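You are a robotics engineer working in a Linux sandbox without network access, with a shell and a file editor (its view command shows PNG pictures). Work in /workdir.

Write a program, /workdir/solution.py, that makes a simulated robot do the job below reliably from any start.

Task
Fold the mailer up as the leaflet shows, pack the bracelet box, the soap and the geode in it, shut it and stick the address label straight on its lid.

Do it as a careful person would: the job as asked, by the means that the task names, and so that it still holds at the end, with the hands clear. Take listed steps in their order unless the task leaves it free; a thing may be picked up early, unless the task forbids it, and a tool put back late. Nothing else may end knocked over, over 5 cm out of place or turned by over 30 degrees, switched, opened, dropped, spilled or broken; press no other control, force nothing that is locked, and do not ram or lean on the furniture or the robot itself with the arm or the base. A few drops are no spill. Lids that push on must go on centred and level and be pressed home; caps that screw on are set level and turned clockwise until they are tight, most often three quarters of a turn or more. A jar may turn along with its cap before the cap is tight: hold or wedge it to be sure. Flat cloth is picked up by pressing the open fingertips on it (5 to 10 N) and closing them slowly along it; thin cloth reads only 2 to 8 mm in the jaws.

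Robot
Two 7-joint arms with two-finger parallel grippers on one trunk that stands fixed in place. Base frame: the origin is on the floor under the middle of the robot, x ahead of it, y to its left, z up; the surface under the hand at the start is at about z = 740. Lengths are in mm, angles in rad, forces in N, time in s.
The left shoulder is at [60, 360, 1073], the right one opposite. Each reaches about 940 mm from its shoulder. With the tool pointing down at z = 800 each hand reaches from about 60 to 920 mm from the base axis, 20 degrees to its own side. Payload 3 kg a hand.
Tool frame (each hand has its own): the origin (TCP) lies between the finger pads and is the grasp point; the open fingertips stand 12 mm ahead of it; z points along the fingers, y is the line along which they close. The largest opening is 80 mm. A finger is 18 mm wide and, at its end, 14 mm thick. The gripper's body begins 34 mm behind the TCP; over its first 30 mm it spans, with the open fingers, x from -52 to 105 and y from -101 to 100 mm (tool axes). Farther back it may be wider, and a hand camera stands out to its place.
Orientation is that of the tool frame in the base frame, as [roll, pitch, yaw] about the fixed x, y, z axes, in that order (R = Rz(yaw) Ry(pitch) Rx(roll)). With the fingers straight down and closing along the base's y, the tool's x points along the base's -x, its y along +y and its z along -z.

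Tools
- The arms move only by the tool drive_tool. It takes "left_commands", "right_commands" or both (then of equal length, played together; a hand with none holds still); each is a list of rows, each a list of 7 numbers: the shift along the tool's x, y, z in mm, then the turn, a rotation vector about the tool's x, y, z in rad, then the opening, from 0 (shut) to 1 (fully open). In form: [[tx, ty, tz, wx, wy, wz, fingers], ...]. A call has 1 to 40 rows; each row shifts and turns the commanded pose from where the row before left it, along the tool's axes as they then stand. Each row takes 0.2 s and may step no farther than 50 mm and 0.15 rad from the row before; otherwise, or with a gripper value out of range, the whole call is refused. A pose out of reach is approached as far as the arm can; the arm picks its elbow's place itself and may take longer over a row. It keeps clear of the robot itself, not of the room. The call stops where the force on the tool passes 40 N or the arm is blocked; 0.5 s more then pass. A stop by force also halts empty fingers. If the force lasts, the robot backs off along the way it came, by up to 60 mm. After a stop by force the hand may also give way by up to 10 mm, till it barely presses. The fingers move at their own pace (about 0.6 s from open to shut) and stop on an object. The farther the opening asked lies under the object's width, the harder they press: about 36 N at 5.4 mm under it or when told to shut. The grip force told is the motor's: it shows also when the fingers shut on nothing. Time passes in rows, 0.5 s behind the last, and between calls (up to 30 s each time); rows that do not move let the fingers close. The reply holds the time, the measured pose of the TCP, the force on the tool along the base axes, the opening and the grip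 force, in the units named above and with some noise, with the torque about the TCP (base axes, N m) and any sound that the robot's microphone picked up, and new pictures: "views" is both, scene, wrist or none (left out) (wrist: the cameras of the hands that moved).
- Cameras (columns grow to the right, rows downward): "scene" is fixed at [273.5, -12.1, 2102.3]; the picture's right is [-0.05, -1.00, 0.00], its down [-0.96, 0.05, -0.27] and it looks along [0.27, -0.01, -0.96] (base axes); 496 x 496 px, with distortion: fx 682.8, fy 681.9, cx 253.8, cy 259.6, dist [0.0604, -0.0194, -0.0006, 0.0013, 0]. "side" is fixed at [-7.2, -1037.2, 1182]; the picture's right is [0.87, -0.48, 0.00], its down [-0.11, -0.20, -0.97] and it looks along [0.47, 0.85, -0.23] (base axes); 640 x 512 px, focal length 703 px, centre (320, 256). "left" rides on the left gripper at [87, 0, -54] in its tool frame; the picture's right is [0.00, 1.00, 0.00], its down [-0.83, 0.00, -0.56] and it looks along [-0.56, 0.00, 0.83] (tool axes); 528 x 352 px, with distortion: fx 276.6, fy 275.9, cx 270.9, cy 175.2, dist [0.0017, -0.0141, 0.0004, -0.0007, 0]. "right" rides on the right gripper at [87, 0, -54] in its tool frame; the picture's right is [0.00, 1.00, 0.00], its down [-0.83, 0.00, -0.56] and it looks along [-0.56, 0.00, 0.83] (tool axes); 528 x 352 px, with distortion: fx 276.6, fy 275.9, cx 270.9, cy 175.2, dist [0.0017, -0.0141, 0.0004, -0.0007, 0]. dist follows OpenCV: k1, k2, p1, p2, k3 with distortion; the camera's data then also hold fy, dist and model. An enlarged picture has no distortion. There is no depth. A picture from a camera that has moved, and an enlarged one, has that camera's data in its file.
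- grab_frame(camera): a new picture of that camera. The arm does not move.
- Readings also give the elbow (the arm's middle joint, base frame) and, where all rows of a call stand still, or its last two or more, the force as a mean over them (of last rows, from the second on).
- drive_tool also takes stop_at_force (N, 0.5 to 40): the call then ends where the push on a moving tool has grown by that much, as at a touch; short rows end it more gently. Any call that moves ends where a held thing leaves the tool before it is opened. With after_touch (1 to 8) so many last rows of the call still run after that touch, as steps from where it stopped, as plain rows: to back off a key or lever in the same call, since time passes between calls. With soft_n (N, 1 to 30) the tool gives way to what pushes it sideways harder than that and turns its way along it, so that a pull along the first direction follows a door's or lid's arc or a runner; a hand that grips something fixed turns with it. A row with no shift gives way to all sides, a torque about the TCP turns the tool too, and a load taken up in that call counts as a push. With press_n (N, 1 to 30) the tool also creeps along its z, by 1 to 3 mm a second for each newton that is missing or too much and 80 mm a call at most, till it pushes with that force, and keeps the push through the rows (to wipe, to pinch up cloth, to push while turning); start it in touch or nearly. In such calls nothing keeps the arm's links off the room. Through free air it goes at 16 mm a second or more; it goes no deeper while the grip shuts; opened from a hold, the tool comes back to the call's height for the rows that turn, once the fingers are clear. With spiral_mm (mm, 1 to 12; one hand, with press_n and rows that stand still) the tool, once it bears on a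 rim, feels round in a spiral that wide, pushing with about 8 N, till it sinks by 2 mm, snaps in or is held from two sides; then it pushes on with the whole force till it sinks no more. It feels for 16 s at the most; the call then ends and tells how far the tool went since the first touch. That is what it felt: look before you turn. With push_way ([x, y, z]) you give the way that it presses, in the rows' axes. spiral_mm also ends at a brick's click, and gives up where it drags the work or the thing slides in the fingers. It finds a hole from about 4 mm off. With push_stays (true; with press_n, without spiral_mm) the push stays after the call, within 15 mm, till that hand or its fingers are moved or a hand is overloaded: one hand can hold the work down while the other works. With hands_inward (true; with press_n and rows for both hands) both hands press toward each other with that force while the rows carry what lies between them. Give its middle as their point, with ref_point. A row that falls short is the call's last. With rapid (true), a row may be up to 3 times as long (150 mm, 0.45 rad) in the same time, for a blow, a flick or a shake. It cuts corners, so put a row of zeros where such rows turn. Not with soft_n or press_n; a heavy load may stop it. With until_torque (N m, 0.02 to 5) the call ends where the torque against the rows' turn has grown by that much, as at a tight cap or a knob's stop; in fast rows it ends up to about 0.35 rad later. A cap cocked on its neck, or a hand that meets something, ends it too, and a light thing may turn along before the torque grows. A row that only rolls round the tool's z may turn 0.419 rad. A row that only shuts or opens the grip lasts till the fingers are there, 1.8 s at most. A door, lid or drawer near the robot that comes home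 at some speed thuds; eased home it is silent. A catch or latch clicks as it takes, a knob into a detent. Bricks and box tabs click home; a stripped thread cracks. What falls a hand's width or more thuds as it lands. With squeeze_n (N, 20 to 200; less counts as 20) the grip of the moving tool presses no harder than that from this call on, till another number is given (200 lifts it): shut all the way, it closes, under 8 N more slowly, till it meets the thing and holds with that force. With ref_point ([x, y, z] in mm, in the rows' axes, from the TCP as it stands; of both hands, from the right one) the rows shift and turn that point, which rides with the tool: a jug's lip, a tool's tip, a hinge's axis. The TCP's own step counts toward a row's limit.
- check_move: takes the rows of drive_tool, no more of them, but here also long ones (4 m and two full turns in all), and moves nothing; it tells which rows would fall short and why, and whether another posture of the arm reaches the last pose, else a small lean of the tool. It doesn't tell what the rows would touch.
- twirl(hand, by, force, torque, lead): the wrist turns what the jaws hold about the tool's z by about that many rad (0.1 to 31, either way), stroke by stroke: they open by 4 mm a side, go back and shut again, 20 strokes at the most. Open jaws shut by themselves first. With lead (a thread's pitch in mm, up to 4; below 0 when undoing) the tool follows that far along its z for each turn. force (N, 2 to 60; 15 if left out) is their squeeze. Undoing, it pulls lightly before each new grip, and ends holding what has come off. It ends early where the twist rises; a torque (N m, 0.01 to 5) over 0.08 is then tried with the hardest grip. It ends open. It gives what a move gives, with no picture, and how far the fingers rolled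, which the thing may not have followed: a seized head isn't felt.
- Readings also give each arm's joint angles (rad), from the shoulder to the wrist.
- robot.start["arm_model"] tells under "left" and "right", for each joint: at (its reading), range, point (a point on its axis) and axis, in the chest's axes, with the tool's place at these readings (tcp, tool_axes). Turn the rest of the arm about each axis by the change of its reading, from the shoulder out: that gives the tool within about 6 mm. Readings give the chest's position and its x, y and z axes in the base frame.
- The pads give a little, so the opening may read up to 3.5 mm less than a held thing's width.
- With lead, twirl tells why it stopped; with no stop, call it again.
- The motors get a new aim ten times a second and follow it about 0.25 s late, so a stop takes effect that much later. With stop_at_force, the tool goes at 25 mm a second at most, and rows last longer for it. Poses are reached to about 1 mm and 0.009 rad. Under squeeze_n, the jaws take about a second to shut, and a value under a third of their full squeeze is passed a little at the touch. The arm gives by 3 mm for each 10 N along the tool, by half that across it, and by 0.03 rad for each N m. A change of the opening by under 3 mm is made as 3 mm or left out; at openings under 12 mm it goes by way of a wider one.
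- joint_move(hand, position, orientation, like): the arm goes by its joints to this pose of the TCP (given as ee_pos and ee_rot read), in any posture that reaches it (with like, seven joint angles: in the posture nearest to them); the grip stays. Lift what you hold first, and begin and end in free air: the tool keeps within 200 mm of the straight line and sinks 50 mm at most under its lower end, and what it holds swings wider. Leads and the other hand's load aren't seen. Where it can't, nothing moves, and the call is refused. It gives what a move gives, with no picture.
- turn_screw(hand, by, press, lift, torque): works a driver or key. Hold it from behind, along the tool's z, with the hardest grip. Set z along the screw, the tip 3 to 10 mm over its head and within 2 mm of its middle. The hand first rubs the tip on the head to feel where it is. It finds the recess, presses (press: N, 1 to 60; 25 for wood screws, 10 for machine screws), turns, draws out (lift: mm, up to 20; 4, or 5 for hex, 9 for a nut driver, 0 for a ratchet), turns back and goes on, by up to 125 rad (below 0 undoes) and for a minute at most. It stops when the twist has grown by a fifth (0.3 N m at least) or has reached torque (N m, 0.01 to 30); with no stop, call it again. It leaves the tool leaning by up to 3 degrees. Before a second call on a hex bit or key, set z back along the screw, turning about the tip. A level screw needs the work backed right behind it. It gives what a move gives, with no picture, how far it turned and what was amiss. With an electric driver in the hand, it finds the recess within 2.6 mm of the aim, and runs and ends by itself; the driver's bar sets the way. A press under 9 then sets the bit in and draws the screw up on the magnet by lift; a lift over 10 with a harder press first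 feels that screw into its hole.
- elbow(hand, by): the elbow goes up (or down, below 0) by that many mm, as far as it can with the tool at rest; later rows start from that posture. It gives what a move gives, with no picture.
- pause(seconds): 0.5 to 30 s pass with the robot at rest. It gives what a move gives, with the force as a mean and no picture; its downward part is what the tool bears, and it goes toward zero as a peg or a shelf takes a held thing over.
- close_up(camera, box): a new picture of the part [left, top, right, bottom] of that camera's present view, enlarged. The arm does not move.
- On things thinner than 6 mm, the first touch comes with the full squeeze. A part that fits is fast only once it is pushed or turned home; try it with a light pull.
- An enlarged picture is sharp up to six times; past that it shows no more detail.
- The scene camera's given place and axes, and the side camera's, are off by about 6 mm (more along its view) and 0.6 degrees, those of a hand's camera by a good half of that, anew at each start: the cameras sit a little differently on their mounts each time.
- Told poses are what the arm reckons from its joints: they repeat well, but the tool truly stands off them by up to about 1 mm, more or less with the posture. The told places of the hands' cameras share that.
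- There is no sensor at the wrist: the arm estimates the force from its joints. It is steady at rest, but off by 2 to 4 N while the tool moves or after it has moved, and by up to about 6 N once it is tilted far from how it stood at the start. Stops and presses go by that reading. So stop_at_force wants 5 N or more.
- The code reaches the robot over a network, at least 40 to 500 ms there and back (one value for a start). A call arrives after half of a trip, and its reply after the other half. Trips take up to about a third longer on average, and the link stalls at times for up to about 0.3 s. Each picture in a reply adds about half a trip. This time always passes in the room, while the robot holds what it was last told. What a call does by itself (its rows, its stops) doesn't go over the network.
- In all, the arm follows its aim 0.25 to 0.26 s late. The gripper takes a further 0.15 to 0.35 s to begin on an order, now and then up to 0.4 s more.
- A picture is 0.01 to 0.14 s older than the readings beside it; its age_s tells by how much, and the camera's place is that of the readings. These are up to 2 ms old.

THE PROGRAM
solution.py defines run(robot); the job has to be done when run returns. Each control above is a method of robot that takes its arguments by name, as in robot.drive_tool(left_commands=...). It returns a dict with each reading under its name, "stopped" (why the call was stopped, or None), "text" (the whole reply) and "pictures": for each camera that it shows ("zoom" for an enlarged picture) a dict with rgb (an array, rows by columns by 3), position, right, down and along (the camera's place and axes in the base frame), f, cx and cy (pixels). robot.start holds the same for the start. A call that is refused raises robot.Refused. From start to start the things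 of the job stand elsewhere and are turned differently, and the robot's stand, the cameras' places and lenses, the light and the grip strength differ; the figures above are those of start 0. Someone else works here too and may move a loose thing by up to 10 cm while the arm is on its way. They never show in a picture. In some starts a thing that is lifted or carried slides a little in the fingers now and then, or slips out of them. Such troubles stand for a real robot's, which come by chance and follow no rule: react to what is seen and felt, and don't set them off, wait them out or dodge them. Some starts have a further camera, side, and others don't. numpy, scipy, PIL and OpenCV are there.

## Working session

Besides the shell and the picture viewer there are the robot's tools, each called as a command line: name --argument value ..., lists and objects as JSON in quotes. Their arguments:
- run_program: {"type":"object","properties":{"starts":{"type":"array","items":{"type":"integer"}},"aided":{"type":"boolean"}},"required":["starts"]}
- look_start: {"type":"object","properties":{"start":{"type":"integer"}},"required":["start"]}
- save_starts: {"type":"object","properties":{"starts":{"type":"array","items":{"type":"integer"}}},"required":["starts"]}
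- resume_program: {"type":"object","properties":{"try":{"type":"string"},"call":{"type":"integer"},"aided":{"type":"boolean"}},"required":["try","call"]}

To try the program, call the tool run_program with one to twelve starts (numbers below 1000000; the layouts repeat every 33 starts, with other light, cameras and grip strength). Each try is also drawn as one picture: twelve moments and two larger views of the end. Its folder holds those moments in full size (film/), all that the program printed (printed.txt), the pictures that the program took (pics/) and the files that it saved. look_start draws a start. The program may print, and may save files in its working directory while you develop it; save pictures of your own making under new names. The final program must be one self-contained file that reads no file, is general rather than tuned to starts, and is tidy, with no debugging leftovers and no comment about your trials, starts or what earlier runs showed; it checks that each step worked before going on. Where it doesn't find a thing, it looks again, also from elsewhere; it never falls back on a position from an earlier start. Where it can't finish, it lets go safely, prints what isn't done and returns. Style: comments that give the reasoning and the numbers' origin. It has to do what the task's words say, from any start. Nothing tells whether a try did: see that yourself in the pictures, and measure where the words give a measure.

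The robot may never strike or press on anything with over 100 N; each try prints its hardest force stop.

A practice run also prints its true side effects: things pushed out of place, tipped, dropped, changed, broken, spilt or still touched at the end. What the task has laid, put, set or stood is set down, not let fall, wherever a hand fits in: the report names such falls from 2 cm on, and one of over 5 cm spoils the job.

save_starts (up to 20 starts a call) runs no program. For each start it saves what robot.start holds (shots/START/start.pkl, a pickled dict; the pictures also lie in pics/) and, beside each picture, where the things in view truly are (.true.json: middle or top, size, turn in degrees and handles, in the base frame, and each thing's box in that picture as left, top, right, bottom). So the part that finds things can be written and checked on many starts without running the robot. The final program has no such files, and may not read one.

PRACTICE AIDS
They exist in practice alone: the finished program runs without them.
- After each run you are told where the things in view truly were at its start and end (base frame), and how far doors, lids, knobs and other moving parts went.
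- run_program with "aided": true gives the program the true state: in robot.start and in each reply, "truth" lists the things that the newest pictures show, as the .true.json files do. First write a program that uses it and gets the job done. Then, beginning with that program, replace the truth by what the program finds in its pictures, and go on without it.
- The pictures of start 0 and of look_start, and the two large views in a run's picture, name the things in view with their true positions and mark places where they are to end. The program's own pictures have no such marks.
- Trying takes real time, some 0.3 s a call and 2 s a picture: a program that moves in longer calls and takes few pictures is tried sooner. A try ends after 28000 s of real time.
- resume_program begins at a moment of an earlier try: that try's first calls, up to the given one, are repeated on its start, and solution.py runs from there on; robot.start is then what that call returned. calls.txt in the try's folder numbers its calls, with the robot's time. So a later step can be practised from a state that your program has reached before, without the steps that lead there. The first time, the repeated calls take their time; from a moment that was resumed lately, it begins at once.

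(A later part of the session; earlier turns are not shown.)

```bash
cd /workdir && cat src/d_*.py
```

```text
# ---------------------------------------------------------------- hand poses in the mailer's frame

LID_CREASE = np.array([54., 59.])       # (v, z) of the lid's crease once the back wall stands
LID_TOP = 60.5
LID_LENGTH, TUCK_LENGTH, WALL_LENGTH = 104., 51.3, 57.5
SQUEEZE_JAWS = {'left': 0., 'right': 80.}
LABEL_PLACE = np.array([12., 2.])       # the leaflet shows the label a little right of the lid's middle


def holding(v, toward, lean):
    """Open fingertips on the flat card at v, the hand leant out of the way toward +v or -v."""
    return tip([0, v, CARD], down(90 * toward, 90 * toward, lean), x=8)


def underneath(v, z, toward, lean):
    """The upper edge of open fingertips at (v, z), reaching in under a panel from +v or -v."""
    return tip([0, v, z], down(90 * toward, 90 * toward, lean), x=-8)


def at_edge(crease, way, length, angle, push, opening):
    """A finger's flat side against the cut edge of a panel that stands at `angle`, aimed `push` into it."""
    radius = length - push
    point = [25, crease + way * (radius * cos(angle) + .9 * sin(angle)), CARD / 2 + radius * sin(angle) - .9 * cos(angle)]
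    return finger_edge(point, down(180), [0, -way], opening)


def under_front(angle, lean, overlap, length=WALL_LENGTH):
    """Fingers under the front wall, `overlap` past its edge."""
    edge = np.array([-54 - length * cos(angle) - 1.5 * sin(angle), 1.5 + length * sin(angle) - 1.5 * cos(angle)])
    slope = max(angle, 90 - lean)
    return underneath(*(edge + overlap * np.array([cos(slope), -sin(slope)])), -1, lean)


def under_back(angle, radius, most=50):
    """Fingers at an angle and radius about the back wall's crease, leant as far as the camera clears the table."""
    height = radius * sin(angle)
    return underneath(54 + radius * cos(angle), height, 1, min(most, ramp(height, 11, 24, 45, 43, 58, 50)))


def at_back_ear(s, angle, gap=0.):
    """Closed fingers behind the back ear on side s, leant so that they dodge the lid's wing above it."""
    camera, lean_to, lean, z, offset = (np.interp(angle, (0, 45, 90, 135), values) for values in (
        (-45, -60, -75, -90), (-25, -30, -50, -70), (40, 38, 25, 25), (34, 34, 30, 22), (21, 16, 16, 15)))
    if s < 0:
        camera, lean_to = 180 - camera, 180 - lean_to
    point = np.array([90, 54 + .14 * z]) + 38 * unit(-angle) + (offset + gap) * unit(90 - angle)
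    return tip([s * point[0], point[1], z], down(camera, lean_to, lean))


def on_front_ear(s, angle):
    """Fingers astride the front ear on side s, far enough out that one of them fits between it and the front wall."""
    way = 90 - s * (90 - angle)
    return tip([*([s * 90, -54] + 36 * unit(way)), 30], down(way + 180))


def on_front_wall(u, camera):
    return tip([u, -54, 36], down(camera))


def beside_flap(s, u, z, lean=0., opening=80., v=0.):
    """The inward finger's outer edge at (u, z) on side s, the hand leant outward."""
    return finger_edge([s * u, v, z], down(-90, 90 - 90 * s, lean), [-s, 0], opening)


def past_flap_tip(outer, top, inner, overlap, lean):
    """(u, z) of a finger that lies against a side flap with these folds, `overlap` past its tip."""
    total = outer + top + inner
    return (np.array([93, 1.5]) + 58 * unit(outer) + 7 * unit(outer + top) + 55.2 * unit(total)
            + 1.5 * unit(total - 90) - overlap * unit(max(total, 90 - lean)))


def at_wing(s, angle, gap=0.):
    """Closed fingers, coming from the side, with their corner 37 mm out on a wing of the upright lid."""
    radius = ramp(angle, 0, 36, 30, 30, 60, 26, 90, 27, 120, 36, 150, 41)
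    offset = ramp(angle, 0, 15.5, 30, 14, 60, 9, 90, 3, 120, 9, 150, 14) + gap
    point = np.array([81.3, 56]) + radius * unit(-angle) + offset * unit(90 - angle)
    return tip([s * point[0], point[1], 122], down(90 - 90 * s, 90 - 90 * s, 70))


def astride_nose(rise, tuck, opening=None, lean=None):
    """One fingertip on the lid, which stands `rise` over shut, and one on the tuck flap. Also gives the opening."""
    def way(angle):
        return unit(180 - angle)
    on_lid = LID_CREASE + 75 * way(rise) + 1.5 * way(rise + 90)
    on_tuck = LID_CREASE + LID_LENGTH * way(rise) + 22 * way(rise - tuck) + 1.5 * way(rise - tuck + 90)
    opening = np.linalg.norm(on_lid - on_tuck) if opening is None else opening
    lean = bearing(on_lid - on_tuck) if lean is None else lean
    return tip([0, *(on_lid - opening / 2 * unit(lean))], down(180, -90, lean)), opening


def propping_lid(angle, u=55., radius=130.):
    """The left hand's closed fingers behind the open lid, at an angle and radius about its crease."""
    return tip([-u, *(LID_CREASE + radius * unit(angle))], down(180, 180, 55))


def at_label(skew, back, z):
    """In the label's frame: the right hand at its near right corner, turned `skew` from its length toward the robot.

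    19 mm before the feeder the lower finger clears the peel bar; leant 52 degrees the hand clears the table."""
    return tip([*([-19, -30] + back * unit(-90 - skew)), z], down(180 - skew, -90 - skew, 52))


def laying_label(skew, height, back=0.):
    """The right hand with the label's corner `height` over the lid and its far end at its place."""
    free = np.array([76, -42]) @ unit(-skew)        # how far the label stands out of the fingers
    corner = LABEL_PLACE + [32, -19] + (np.sqrt(free ** 2 - height ** 2) - free + back) * unit(-skew)
    return tip([*corner, LID_TOP + height], down(-90 - skew, -skew, 59))


# ---------------------------------------------------------------- where to work

def stance(poses, outline):
    return np.vstack([balls_at(P, opening) for P, opening in poses] + [np.c_[outline, np.zeros(len(outline))]])


# The farthest that hands and card stand out while the front and back walls are folded (lid to the left) ...
WALL_STANCE = stance([(at_edge(-54, -1, WALL_LENGTH, 0, -8, 0), 0), (under_front(17, 26, 8, 72), 80),
                      (under_front(70, 35, 10, 75), 80), (at_edge(215.5, 1, TUCK_LENGTH, 0, -8, 80), 80),
                      (underneath(285, 12, 1, 24), 80)], BLANK_POINTS)
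# ... while the ears and side walls are (lid away from the robot), with the circle that the flaps sweep in the turn to there ...
SIDE_STANCE = stance([(P, opening) for s in SIDE for P, opening in (
    (moved(at_back_ear(s, 0, 16), [25 * s, 0, 0]), 0), (at_back_ear(s, 45), 0), (beside_flap(s, 224, 0), 80),
    (beside_flap(s, 225, 52, 15, v=-14), 80))] + [(propping_lid(20, 125, 140), 0)],
    [[*(222 * unit(a)), 0] for a in (*range(-10, 110, 6), *range(170, 290, 6))])
# ... and while the box is packed, shut and labelled.
LID_STANCE = stance([(moved(at_wing(s, angle, 15), [u * s, 0, 0]), 0) for s in SIDE for angle in (0, 80) for u in (0, 45)]
                    + [(laying_label(0, 18, back), 13) for back in (0, 50)],
                    [[135 * s, v, 0] for s in SIDE for v in (-75, 110)])


def stance_gap(room, balls, frame):
    return (room.fixed_gaps(apply(frame, balls[:, :3])) - balls[:, 3]).min()


def work_place(room, balls, yaw, liked_y, ys):
    """The place on the table, within both arms' reach, that leaves the stance the most room."""
    nearest = max(470., room.edge + 75)
    liked_x = np.clip(room.edge + 130, 520, 570)

    def worth(place):
        gap = stance_gap(room, balls, flat(*place, yaw))
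        return min(gap, 20) + .25 * min(gap, 45) - .05 * abs(place[0] - liked_x) - .04 * abs(place[1] - liked_y)
    x, y = max(((x, y) for x in np.arange(nearest, max(nearest, 610) + 1, 10) for y in ys), key=worth)
    return {'x': x, 'y': float(y), 'yaw': float(yaw)}


def squeezes(sector):
    """Pairs of points on opposite edges (right hand's, left hand's) for a blank turned near `sector`."""
    if sector % 180:
        pairs = [((u, v), (-u, v)) for u, v in ((139.2, 78), (213.2, 0), (130.4, 175), (139.2, -78))]
    else:
        pairs = [((s * a, -111.5), (s * b, v)) for a, b, v in ((28, 28, 266.8), (50, 106, 202)) for s in SIDE]
    return [pair if sector in (-90, 0) else pair[::-1] for pair in pairs]


def squeezing(pair, push):
    """Both hands' poses with a finger's flat side on the table against each of a pair of edges.

    The right hand reaches over the card with open jaws and uses its outer finger: that keeps its body off the feeder.
    Both lean a little, since a fingertip that comes down flat jars the arm."""
    across = bearing(np.subtract(pair[1], pair[0]))
    return {'right': tip([*(pair[0] + push * unit(across)), .7], down(across + 90, across + 180, 3), y=-40),
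            'left': tip([*(pair[1] - push * unit(across)), 0], down(across + 90, across + 180, 2), y=-14)}


def squeeze_stance(pair):
    return stance([(P, SQUEEZE_JAWS[hand]) for hand, P in squeezing(pair, -9).items()], BLANK_POINTS[::2])


def between(a, b, count):
    """Frames of a blank that slides and turns about its centre of area from state a to state b."""
    centre = np.array([0, 60., 0])
    start, end = (apply(frame_of(state), centre) for state in (a, b))
    turn = wrap(b['yaw'] - a['yaw'])
    return [flat(*(start + t * (end - start))[:2], a['yaw'] + t * turn) @ pose(-centre) for t in np.linspace(0, 1, count)]


def slide_cost(room, frames, pair, mind_goods):
    balls = squeeze_stance(pair)
    points = np.array([apply(frame, balls[:, :3]) for frame in frames])
    gaps = np.minimum(room.fixed_gaps(points), room.goods_gaps(points)) if mind_goods else room.fixed_gaps(points)
    margins = [(gaps - balls[:, 3]).min(1), np.array([apply(frame, [0, 60, 0])[0] for frame in frames]) - room.edge - 35]
    for (hand, P), point in zip(squeezing(pair, -9).items(), pair):
        finger = np.array([apply(frame, [*point, 0])[0] for frame in frames])
        middle = np.array([(frame @ P)[:2, 3] for frame in frames])
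        # Fingers stay on the table, in front of the trunk and within the 814 mm that an upright hand reaches.
        margins += [finger - room.edge + 5, middle[:, 0] - 310, 800 - np.linalg.norm(middle - SHOULDER[hand], axis=1)]
    margins = np.array(margins)
    return (np.maximum(30 - margins, 0) ** 2 + 30 * np.maximum(6 - margins, 0) ** 2).sum(0).mean()


def plan_slides(room, start, goal, mind_goods=True):
    """Slides (pair of edges, end state) that take the flat blank to the goal, a quarter turn at most each."""
    yaw = wrap(start['yaw'])
    sign = int(np.sign(yaw))
    sectors = [sign * turn for turn in range(90 * int(np.ceil(max(abs(yaw) - 58, 0) / 90)), -1, -90)]

    def leg(a, b, sector, count):
        frames = between(a, b, count)
        cost, pair = min((slide_cost(room, frames, pair, mind_goods) + 10 * rank, pair)
                         for rank, pair in enumerate(squeezes(sector)))
        return cost + .002 * ((a['x'] - b['x']) ** 2 + (a['y'] - b['y']) ** 2), pair

    ways = [(0., start, [])]
    for sector in sectors:
        stops = [goal]
        if sector:
            stops = [{'x': x, 'y': y, 'yaw': sector - sign * turn} for turn in (35, 45, 55)
                     for x in room.edge + np.arange(60, 320, 30) for y in np.arange(-160., 240, 30)]
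            stops = sorted(stops, key=lambda stop: leg(stop, stop, sector, 1)[0] + leg(stop, stop, sector - sign * 90, 1)[0] + .001 * sum(
                (stop[k] - end[k]) ** 2 for k in 'xy' for end in (start, goal)))[:14]
        reached = []
        for stop in stops:
            options = [(cost, slides, leg(at, stop, sector, 9)) for cost, at, slides in ways]
            cost, slides, (more, pair) = min(options, key=lambda option: option[0] + option[2][0])
            reached.append((cost + more, stop, slides + [(pair, stop)]))
        ways = reached
    return ways[0][2]


def work_places(room):
    """Where the walls, the sides and the lid are folded. The feeder and the room's other things decide."""
    return {'walls': work_place(room, WALL_STANCE, 0, -70, range(-130, 150, 10)),
            'sides': work_place(room, SIDE_STANCE, -90, 30, range(-30, 210, 10)),
            'lid': work_place(room, LID_STANCE, -90, 30, range(-30, 210, 10))}


def ground_in_use(room, slides, places):
    """Distance of each place of the room's grid from where card or a low part of a hand will pass."""
    used = np.zeros(room.GRID.shape[:2], np.uint8)

    def mark(frame, balls):
        cells = (apply(frame, balls[:, :3])[:, 1::-1] - room.GRID[0, 0, 1::-1]) / room.CELL
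        cv2.fillConvexPoly(used, cv2.convexHull(np.int32(cells[balls[:, 3] == 0])), 1)
        for cell, ball in zip(cells, balls):
            if ball[2] - ball[3] < 32:
                cv2.circle(used, tuple(int(c) for c in cell), int(ball[3] / room.CELL + 1), 1, -1)
    at = room.mailer
    mark(frame_of(at), stance([], BLANK_POINTS))
    for pair, stop in slides:
        for frame in between(at, stop, 9):
            mark(frame, squeeze_stance(pair))
        at = stop
    for place, balls in zip(places.values(), (WALL_STANCE, SIDE_STANCE, LID_STANCE)):
        mark(frame_of(place), balls)
    return ndimage.distance_transform_edt(used == 0) * room.CELL


def parking_place(room, name, near, in_use):
    """Bare table out of the work's way, well within the left arm's reach and clear of the other goods."""
    points = room.GRID
    reach = np.linalg.norm(points[..., :2] - SHOULDER['left'], axis=-1)
    radius = np.hypot(*GOODS[name][:2]) / 2
    margin = np.minimum.reduce([
        in_use - radius, room.fixed_gaps(points) - 100, room.goods_gaps(points, name) - radius - 15,
        points[..., 0] - room.edge - radius + 10, 780 - reach, points[..., 0] - 330])
    worth = np.minimum(margin, 30) - .01 * np.linalg.norm(points[..., :2] - near, axis=-1)
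    return points[np.unravel_index(np.argmax(worth), worth.shape)][:2]
```

```bash
cd /workdir && sed -n 1,420p src/e_steps.py
```

```text
# ---------------------------------------------------------------- the job

# Where each good is set down (u, v), how high the fingertips then are, and whether it is held across its length.
# The knuckles must stay 3 mm off the side walls, the hand's body over them, and the fingers over the bracelet box.
PACKING = {'bracelet box': (-24., 3., 20.5, False), 'soap': (22., 28., 25., True), 'geode': (25., -18., 25., True)}
PACKING_LEAN = 12.                      # toward the robot, so that the hand stays off the open lid
SIDE_VIEW = (105, 46, 420)
TOUCH = 8.                              # N, twice the error of the force reading in motion
GOODS_GRIP = 20.                        # N, the least there is: the bracelet box is a light carton


class Job:
    """The steps of the leaflet.

    A crease springs back to about 0.6 of the angle it was held at for five seconds, so whatever is to stand
    square is folded to 140 degrees or more. The box weighs little and follows any finger that slides on it,
    so one hand holds it while the other folds, or the two push against each other."""

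    def __init__(self, robot):
        self.robot = robot
        self.room = Room()
        self.arms = Arms(robot, self.room)
        self.cameras = {name: Camera(name) for name in ('scene', *HANDS)}
        self.overview = self.places = self.in_use = self.before = self.skew = None
        self.carried = None             # the good in the left hand, and its pose in the tool frame
        self.loose = set()              # the creases whose angles are followed in the pictures

    # ------------------------------------------------------------ looking

    def frame(self):
        return frame_of(self.room.mailer)

    def angle(self, name):
        return self.room.mailer.get(name, 0.)

    def is_at(self, place, distance, turn):
        x, y, yaw = (self.room.mailer[key] - value for key, value in self.places[place].items())
        return np.hypot(x, y) < distance and abs(wrap(yaw)) < turn

    def expect(self, changes):
        """Notes what a move should have done. The next look weighs that against the state before it."""
        self.before = self.before or self.room.mailer
        self.room.mailer = {**self.room.mailer, **changes}
        self.loose |= set(changes) & set(PANELS)

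    def view(self, camera, around=None):
        """A new picture; for the scene camera, of the 700 mm around a place if one is given."""
        if around is None:
            picture = self.robot.grab_frame(camera=camera)['pictures'][camera]
        else:
            pixel, depth = self.overview.project(around)
            size = np.array(self.overview.shape[::-1]) - 1
            half = min(350 * self.overview.focal[0] / depth, size.min() / 2)
            pixel = np.clip(pixel, half, size - half)
            picture = self.robot.close_up(camera=camera, box=[int(c) for c in (*pixel - half, *pixel + half)])['pictures']['zoom']
        return View(picture, self.cameras[camera], np.vstack([self.arms.balls(hand) for hand in HANDS]))

    def stand_by(self, **places):
        """Takes hands to where their cameras see the mailer: bearing on the hand's own side, elevation, distance."""
        target = middle_of(self.room.mailer) * [1, 1, 0] + [0, 0, TABLE + 45]
        self.arms.travel({hand: camera_pose(hand, target, OUTWARD[hand] * turn, *rest) for hand, (turn, *rest) in places.items()},
                         {hand: 80. for hand in places if self.arms.load[hand] is None})

    def look(self, hands=HANDS, held=False):
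        """Measures the mailer anew. Where the other hand holds it, only its folds can have changed."""
        spread = {name: 3. if name.endswith('top') else 12. for name in sorted(self.loose)}     # a wall's top is too narrow to see
        spread.update({} if held else {'x': 12., 'y': 12., 'yaw': 5.})
        for place in (SIDE_VIEW, (125, 52, 420), (85, 56, 420)):
            self.stand_by(**dict.fromkeys(hands, place))
            views = [self.view('scene', middle_of(self.room.mailer))] + [self.view(hand) for hand in hands]
            guesses = [self.room.mailer] + [self.before] * bool(self.before)
            if not self.loose:
                guesses += filter(None, [find_blank(views)])
            state = follow(views, guesses, spread)
            if state:
                self.room.mailer, self.before = state, None
                return views
        raise Trouble('the mailer is not seen as it should be')

    def scan(self):
        """Pictures of the whole table, each set from elsewhere than the last."""
        for x, y, turn in ((430, 330, 180), (420, 180, 200), (520, 470, 150), (600, 260, 180)):
            self.arms.travel({hand: tip([x, OUTWARD[hand] * y, TABLE + 320], down(OUTWARD[hand] * turn)) for hand in HANDS},
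                             dict.fromkeys(HANDS, 80.))
            yield [self.view(camera) for camera in self.cameras]

    def note_good(self, name, views):
        place = spot_good(views, name)
        if place is not None:
            seen = [frame for frame in (measure_good(view, name, place) for view in views[::-1]) if frame is not None]
            self.room.goods[name] = seen[0] if seen else flat(*place, 0)
        return place is not None

    def survey(self, attempt):
        """Finds everything, and corrects the cameras' places on the flat blank, seen from several sides."""
        room, cameras = self.room, list(self.cameras.values())
        spread = {'x': 20., 'y': 20., 'yaw': 5.}
        for views in self.scan():
            self.overview = views[0]
            blank = find_blank(views)
            if blank:
                break
        else:
            raise Trouble('the mailer is not found')
        room.mailer = fit_edges(views, blank, spread, cameras)[0]
        far, aside, near, behind = (90, 38, 470), (70, 45, 430), (140, 58, 230), (180, 66, 420)
        for left, right in ((behind, far), (near, aside), (far, behind), (aside, near), (SIDE_VIEW, SIDE_VIEW)):
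            self.stand_by(left=left, right=right)
            views += [self.view(hand) for hand in HANDS]
        views.append(self.view('scene'))
        room.mailer = fit_edges(views, room.mailer, spread, cameras)[0]
        if min(agreement([view], room.mailer) for view in views[3:]) < .85:
            raise Trouble('the mailer moved while it was being measured')
        scans = self.scan()
        while True:
            labels = [label for label in map(find_label, views) if label is not None]
            if all([self.note_good(name, views) for name in GOODS]) and labels:
                break
            more = next(scans, None)
            if more is None:
                raise Trouble('not all of the goods and the label are found')
            views += more
        room.label = labels[0]
        room.chart(views)
        self.places = work_places(room)
        return True

    # ------------------------------------------------------------ the goods

    def grasp_of(self, name, good, packing):
        """The pose and opening with the most room around the fingers."""
        lengthwise = packing and PACKING[name][3]
        arm = good[:2, 3] - SHOULDER['left']
        lean = ramp(np.linalg.norm(arm), 770, 0, 815, 8, 900, 28)       # leaning back gains reach
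        options = []
        for camera in bearing(good[:, int(lengthwise)]) + np.array([90, 270]):
            R = down(camera, camera, PACKING_LEAN) if packing and not self.in_box(good) else down(camera, bearing(-arm), lean)
            P = tip([*good[:2, 3], TABLE + (17.5 if self.in_box(good) else 9)], R)
            for spare in (22, 12):
                opening = min(80., GOODS[name][lengthwise] + spare)
                balls = balls_at(P, opening)
                gap = (np.minimum(self.room.goods_gaps(balls[:, :3], name), self.room.fixed_gaps(balls[:, :3])) - balls[:, 3]).min()
                options.append((min(gap, 6) + spare / 10 - max(abs(wrap(camera - 170)) - 80, 0), P, opening))
        return max(options, key=lambda option: option[0])[1:]

    def in_box(self, good):
        u, v = (np.linalg.inv(self.frame()) @ good)[:2, 3]
        return self.angle('front') > 45 and abs(u) < 85 and abs(v) < 53

    def seek_good(self, name):
        for views in self.scan():
            if self.note_good(name, views):
                return
        raise Trouble(f'the {name} is not found')

    def take(self, name, packing):
        """Picks a good up with the left hand, looking at it again from just above, as it may have been moved."""
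        room, arms = self.room, self.arms
        if name not in room.goods:
            self.seek_good(name)
        for height in (100, 100, 130, 100, 160):
            thought = room.goods[name]
            grasp, opening = self.grasp_of(name, thought, packing)
            arms.travel({'left': raised(grasp, height + 60 * self.in_box(thought))}, {'left': 80.})
            good = measure_good(self.view('left'), name, thought[:2, 3])
            if good is None:
                self.seek_good(name)
                continue
            room.goods[name] = good
            if np.linalg.norm(good[:2, 3] - thought[:2, 3]) < 15 and abs(wrap(bearing(good[:, 0]) - bearing(thought[:, 0]), -90, 180)) < 35:
                break
        else:
            raise Trouble(f'the {name} is not seen well enough to be taken')
        grasp, opening = self.grasp_of(name, good, packing)
        del room.goods[name]
        arms.travel({'left': raised(grasp, 70 if self.in_box(good) else 35)}, {'left': opening})
        arms.move({'left': grasp}, 5, stop_at_force=TOUCH)
        arms.grip('left', 0., squeeze_n=GOODS_GRIP)
        if not GOODS[name][0] - 8 < arms.opening('left') < GOODS[name][1] + 8:
            arms.grip('left', opening)
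            raise Trouble(f'the {name} is not in the jaws')
        self.carried = name, np.linalg.inv(grasp) @ good
        arms.load['left'] = np.c_[apply(self.carried[1], [[0, s * (GOODS[name][1] / 2 - 22), 14] for s in SIDE]), [28, 28]]
        arms.move({'left': raised(grasp, 75 if self.in_box(good) else 50)})

    def slid_by(self):
        """How far the carried good has slid in the fingers, as a level shift."""
        name, held = self.carried
        if self.arms.opening('left') < GOODS[name][0] - 8:
            raise Trouble(f'the {name} slipped out of the fingers')
        thought = self.arms.pose('left') @ held
        good = measure_good(self.view('left'), name, thought[:2, 3], thought[2, 3])
        along = unit(bearing(self.arms.pose('left')[:, 0]))     # the jaws leave it free only this way
        return np.zeros(3) if good is None else np.r_[along * (along @ (good - thought)[:2, 3]), 0]

    def put(self, path):
        """Brings the carried good down along the path, or till it touches, and opens the jaws just enough."""
        arms, above = self.arms, self.arms.aim['left'][2, 3]
        try:
            arms.move({'left': path}, 5, stop_at_force=TOUCH)
        except Knock:
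            if arms.pose('left')[2, 3] > path[-1][2, 3] + 10:
                raise
        arms.load['left'] = self.carried = None
        arms.grip('left', arms.opening('left') + 8)
        arms.move({'left': raised(arms.aim['left'], above - arms.aim['left'][2, 3])})

    def park(self):
        """Sets the carried good down out of the way, turned so that the hand can take it again with its camera toward the robot."""
        (name, held), arms = self.carried, self.arms
        spot = parking_place(self.room, name, arms.pose('left')[:2, 3], self.in_use)
        yaws = (0, 180) if PACKING[name][3] else (90, -90)
        place = min((flat(*spot, yaw) for yaw in yaws), key=lambda frame: (frame @ np.linalg.inv(held))[:2, 0] @ unit(-45))
        arms.travel({'left': raised(place @ np.linalg.inv(held), 40)})
        self.room.goods[name] = moved(place, self.slid_by())
        self.put([raised(place @ np.linalg.inv(held), 1)])

    def clear_ground(self, attempt):
        """Moves the goods that lie on the blank, in the way of the folding or at the end of the arm's reach."""
        room = self.room
        self.in_use = ground_in_use(room, plan_slides(room, room.mailer, self.places['walls'], False), self.places)
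        for name in sorted(GOODS, key=lambda name: -room.goods[name][1, 3] if name in room.goods else -1e4):
            if name not in room.goods:
                self.seek_good(name)
            place = room.goods[name][:2, 3]
            cell = tuple(np.rint((place - room.GRID[0, 0, :2]) / room.CELL).astype(int))
            if self.in_use[cell] < np.hypot(*GOODS[name][:2]) / 2 + 12 or np.linalg.norm(place - SHOULDER['left']) > 765:
                self.take(name, False)
                self.park()
        self.look()
        return True

    def lies_well(self, name, good):
        """Whether a good is in the box and clear of where the lid's wings and tuck flap come down."""
        short, long, _ = GOODS[name]
        outline = [[short / 2 * cos(a), long / 2 * sin(a), 0] for a in range(0, 360, 15)] if name == 'geode' else [
            [s * short / 2, t * long / 2, 0] for s in SIDE for t in SIDE]
        u, v, _ = apply(np.linalg.inv(self.frame()) @ good, outline).T
        return np.abs(u).max() < 81 and v.min() > -50 and v.max() < 60

    def pack(self, name):
        """The bracelet box goes on the left, the soap behind on the right and the geode in front of it."""
        room, arms = self.room, self.arms
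        u, v, z, lengthwise = PACKING[name]
        self.stand_by(right=SIDE_VIEW)
        if name not in room.goods:
            self.seek_good(name)
        if self.lies_well(name, room.goods[name]):
            del room.goods[name]
            return True
        self.take(name, True)
        self.look(['right'])
        M = self.frame()
        # Each comes down 4 mm nearer the front than it is to lie, clear of the wall or good behind it.
        path = [M @ tip([u, v - back, z], down(-90, -90, PACKING_LEAN)) for back in (4 * lengthwise, 0)]
        arms.travel({'left': raised(path[0], 70)})
        slid = self.slid_by()
        if np.linalg.norm(slid) > 12:
            raise Trouble(f'the {name} has slid too far in the fingers')
        arms.move({'left': raised(moved(path[0], -slid), 70)})
        self.put([moved(P, -slid) for P in path])
        if name == 'bracelet box':
            # With a finger on its left it could not be set near the wall, so it is pushed there.
            beside, there = (M @ tip([middle + GOODS[name][0] / 2 + 14, v, 17.5], down(-90)) for middle in (u + 7, -45))
            arms.travel({'left': raised(beside, 60)}, {'left': 0.})
            arms.move({'left': beside}, 5, stop_at_force=TOUCH)
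            arms.move({'left': there}, 4)
            arms.move({'left': [moved(there, 5 * M[:3, 0]), raised(there, 60)]})
        arms.travel({'left': M @ tip([u, v + 25, 200], down(-90))}, {'left': 80.})
        good = measure_good(self.view('left'), name, apply(M, [u, v, 0])[:2], TABLE + CARD)
        if good is None:
            raise Trouble(f'the {name} is not seen in the box')
        if not self.lies_well(name, good):
            room.goods[name] = good
        return name not in room.goods

    # ------------------------------------------------------------ the flat blank

    def slide_blank(self, attempt):
        """Slides the blank between the two hands until its lid lies to the left.

        Only so can the arms reach under the front wall and the lid, each from its own side."""
        room, arms = self.room, self.arms
        for _ in range(5):
            if self.is_at('walls', 10, 4):
                return True
            pair, stop = plan_slides(room, room.mailer, self.places['walls'])[0]
            M = self.frame()
            apart = {hand: M @ P for hand, P in squeezing(pair, -9).items()}
            arms.travel({hand: raised(P, 28) for hand, P in apart.items()}, SQUEEZE_JAWS)
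            higher = arms.feel({hand: apart[hand] for hand, point in zip(apart, pair) if apply(M, [*point, 0])[0] > room.edge + 15})
            if max(higher.values(), default=0) > 2.2:
                raise Trouble('a finger came down on the card')

            def squeeze(frames, push, z=1.1):
                return {hand: [raised(frame @ P, z + higher.get(hand, .5)) for frame in frames]
                        for hand, P in squeezing(pair, push).items()}
            arms.move(squeeze([M], -9))
            arms.move(squeeze([M], 2.5), 3)                 # about 4 N from each side
            frames = between(room.mailer, stop, int(abs(wrap(stop['yaw'] - room.mailer['yaw'])) / 3) + 2)
            self.expect(stop)
            arms.move(squeeze(frames, 2.5), 12)
            arms.move(squeeze(frames[-1:], -7), 4)
            arms.move(squeeze(frames[-1:], -7, 28))
            self.look()
        return False

    # ------------------------------------------------------------ front and back wall

    def hold(self, hand, place, depth, opening=80., pull=0.):
        """Presses the mailer on the table with about 2.3 N for each mm of depth, and pulls along v with 2 N for each mm.

        The table's friction bears only 9 N, so the pull takes up half of the push that is to come."""
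        self.arms.travel({hand: raised(place, 28)}, {hand: opening})
        self.arms.land({hand: place}, depth)
        if pull:
            self.arms.move({hand: moved(self.arms.aim[hand], pull * self.frame()[:3, 1])}, 1.5)

    def let_go(self, hand):
        self.arms.move({hand: raised(moved(self.arms.aim[hand], self.arms.give(hand)), 1)}, 4)
        self.arms.move({hand: raised(self.arms.aim[hand], 26)})

    def lift_edge(self, hand, crease, way, length, opening, attempt):
        """No finger gets under flat card. So one presses on the cut edge and carries it up by friction,
        along the panel's own arc, to 46 degrees. The panel then stays some 20 degrees up."""
        arms, M = self.arms, self.frame()

        def at(angle, push):
            return M @ at_edge(crease, way, length, angle, push, opening)
        arms.travel({hand: raised(at(0, -7), 28)}, {hand: opening})
        M = raised(M, arms.feel({hand: raised(at(0, -7), -.6)})[hand] - .2)
        arms.move({hand: at(0, -7)})
        outward = way * M[:3, 1]
        for push in (3.5, 5, 6.5):
            arms.move({hand: at(0, push)}, 1.5)
            if arms.give(hand) @ outward > 1.5:
                break
        M = moved(M, outward * (arms.give(hand) @ outward - push))      # the edge is where the finger stopped
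        push = min(4.2 + .5 * attempt, 5.2)                            # 9 N or more
        arms.move({hand: [at(angle, push) for angle in (0, 3, 7, 12, 18, 24, 30, 36, 41, 46 + 2 * attempt)]})
        arms.pause(2)
        arms.move({hand: [at(38, push), at(30, push), at(28, -10), raised(at(28, -14), 20)]})

    def fold_front(self, attempt):
        arms, M = self.arms, self.frame()
        self.hold('left', M @ holding(30, 1, 20), 11, pull=-2)
        if self.angle('front') < 14:
            self.lift_edge('right', -54, -1, WALL_LENGTH, 0., attempt)
            self.expect({'front': 20.})
            self.look(['right'], held=True)
        if self.angle('front') >= 14:
            first = max(17., self.angle('front') - 10)
            arms.travel({'right': raised(M @ under_front(first, 26, 8, 74), 15)}, {'right': 80.})
            arms.move({'right': M @ under_front(first, 26, 8, 72)}, 5)
            self.expect({'front': 88.})
            arms.move({'right': [M @ under_front(angle, ramp(angle, 20, 26, 60, 35), ramp(angle, 20, 8, 140, 12))
                                 for angle in np.linspace(first + 3, 153, 19)]})
            arms.pause(5)
            arms.move({'right': [M @ under_front(angle, 35, 10) for angle in (142, 130, 115, 100, 85, 70)] + [M @ under_front(62, 35, 0, 80)]})
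        self.let_go('left')
        self.look()
        return self.angle('front') > 72

    def curl_tuck(self, attempt):
        """Raises the far end of the lid so that fingers get under it on their way to the back wall."""
        self.hold('right', self.frame() @ holding(145, -1, 22), 12, pull=2)
        self.lift_edge('left', 215.5, 1, TUCK_LENGTH, 80., attempt)
        self.expect({'tuck': 23.})
        self.let_go('right')
        self.look()
        return self.angle('tuck') > 16

    def fold_back(self, attempt):
        """Lifts the lid until the back wall's crease has taken a set, then pushes on the back wall itself.

        A finger that slides across a crease catches in it, so it lets go and starts again in between."""
        arms, M = self.arms, self.frame()

        def push(*points):
            arms.move({'left': [M @ under_back(*point) for point in points]}, 12)
        self.hold('right', M @ holding(-28, -1, 18), 12, pull=2)
        if self.angle('back') < 33:
            if self.angle('back') < 12:
                arms.travel({'left': M @ underneath(287, 32, 1, 24)}, {'left': 80.})
                arms.move({'left': [M @ underneath(v, z, 1, 24) for v, z in ((276, 20), (273, 10), (260, 10))]}, 6)
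            else:
                arms.travel({'left': M @ under_back(self.angle('back') - 6, 250)}, {'left': 80.})
            angles = [angle for angle in (5, 8, 12, 18, 24, *range(30, 101, 7)) if angle > self.angle('back') - 8]
            self.expect({'back': 42., 'lid': 0., 'tuck': 22.})
            push(*((angle, ramp(angle, 5, 205, 12, 198, 30, 189, 60, 182)) for angle in angles))
            arms.pause(4)
            push(*((angle, 182) for angle in (85, 70, 55, 42, 32)), (26, 240))
            self.look(['left'], held=True)
        if self.angle('back') >= 33:
            first = min(self.angle('back') - 9, 45)
            arms.travel({'left': M @ under_back(first, 235)}, {'left': 80.})
            self.expect({'back': 88., 'lid': -22., 'tuck': 22.})
            push(*((angle, 125) for angle in np.linspace(first, 82, 8)), (84, 100, 45), (84, 72, 45), (92, 62, 45),
                 (100, 54, 45), (108, 52, 45), (116, 51, 45), (124, 50, 45), (131, 49, 42), (136, 48, 40))
            arms.pause(3)
            push((132, 48, 40))
        self.let_go('right')
        if self.angle('back') >= 80:
            arms.move({'right': arms.aim['right'] @ pose([0, 0, -70])})
            arms.move({'right': moved(arms.aim['right'], -90 * M[:3, 1] + [0, 0, 50])})
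            push(*((angle, 48, 40) for angle in (138, 144, 150, 156)))
            arms.pause(5)
            push(*((angle, 48, 42) for angle in (145, 132, 115, 100, 85, 70)), (50, 70, 42), (30, 125), (22, 230))
        self.look()
        return self.angle('back') > 62 and self.angle('front') > 70

    def move_box(self, place):
        """Takes the front wall as a handle and draws the box to a work place, its lid away from the robot."""
        room, arms = self.room, self.arms
        if self.is_at(place, 25, 8):
            return True
        handle = on_front_wall(25, 180)
        arms.travel({'right': raised(self.frame() @ handle, 50)}, {'right': 60.})
        arms.move({'right': self.frame() @ handle}, 8)
        arms.grip('right', 0., squeeze_n=30)
```

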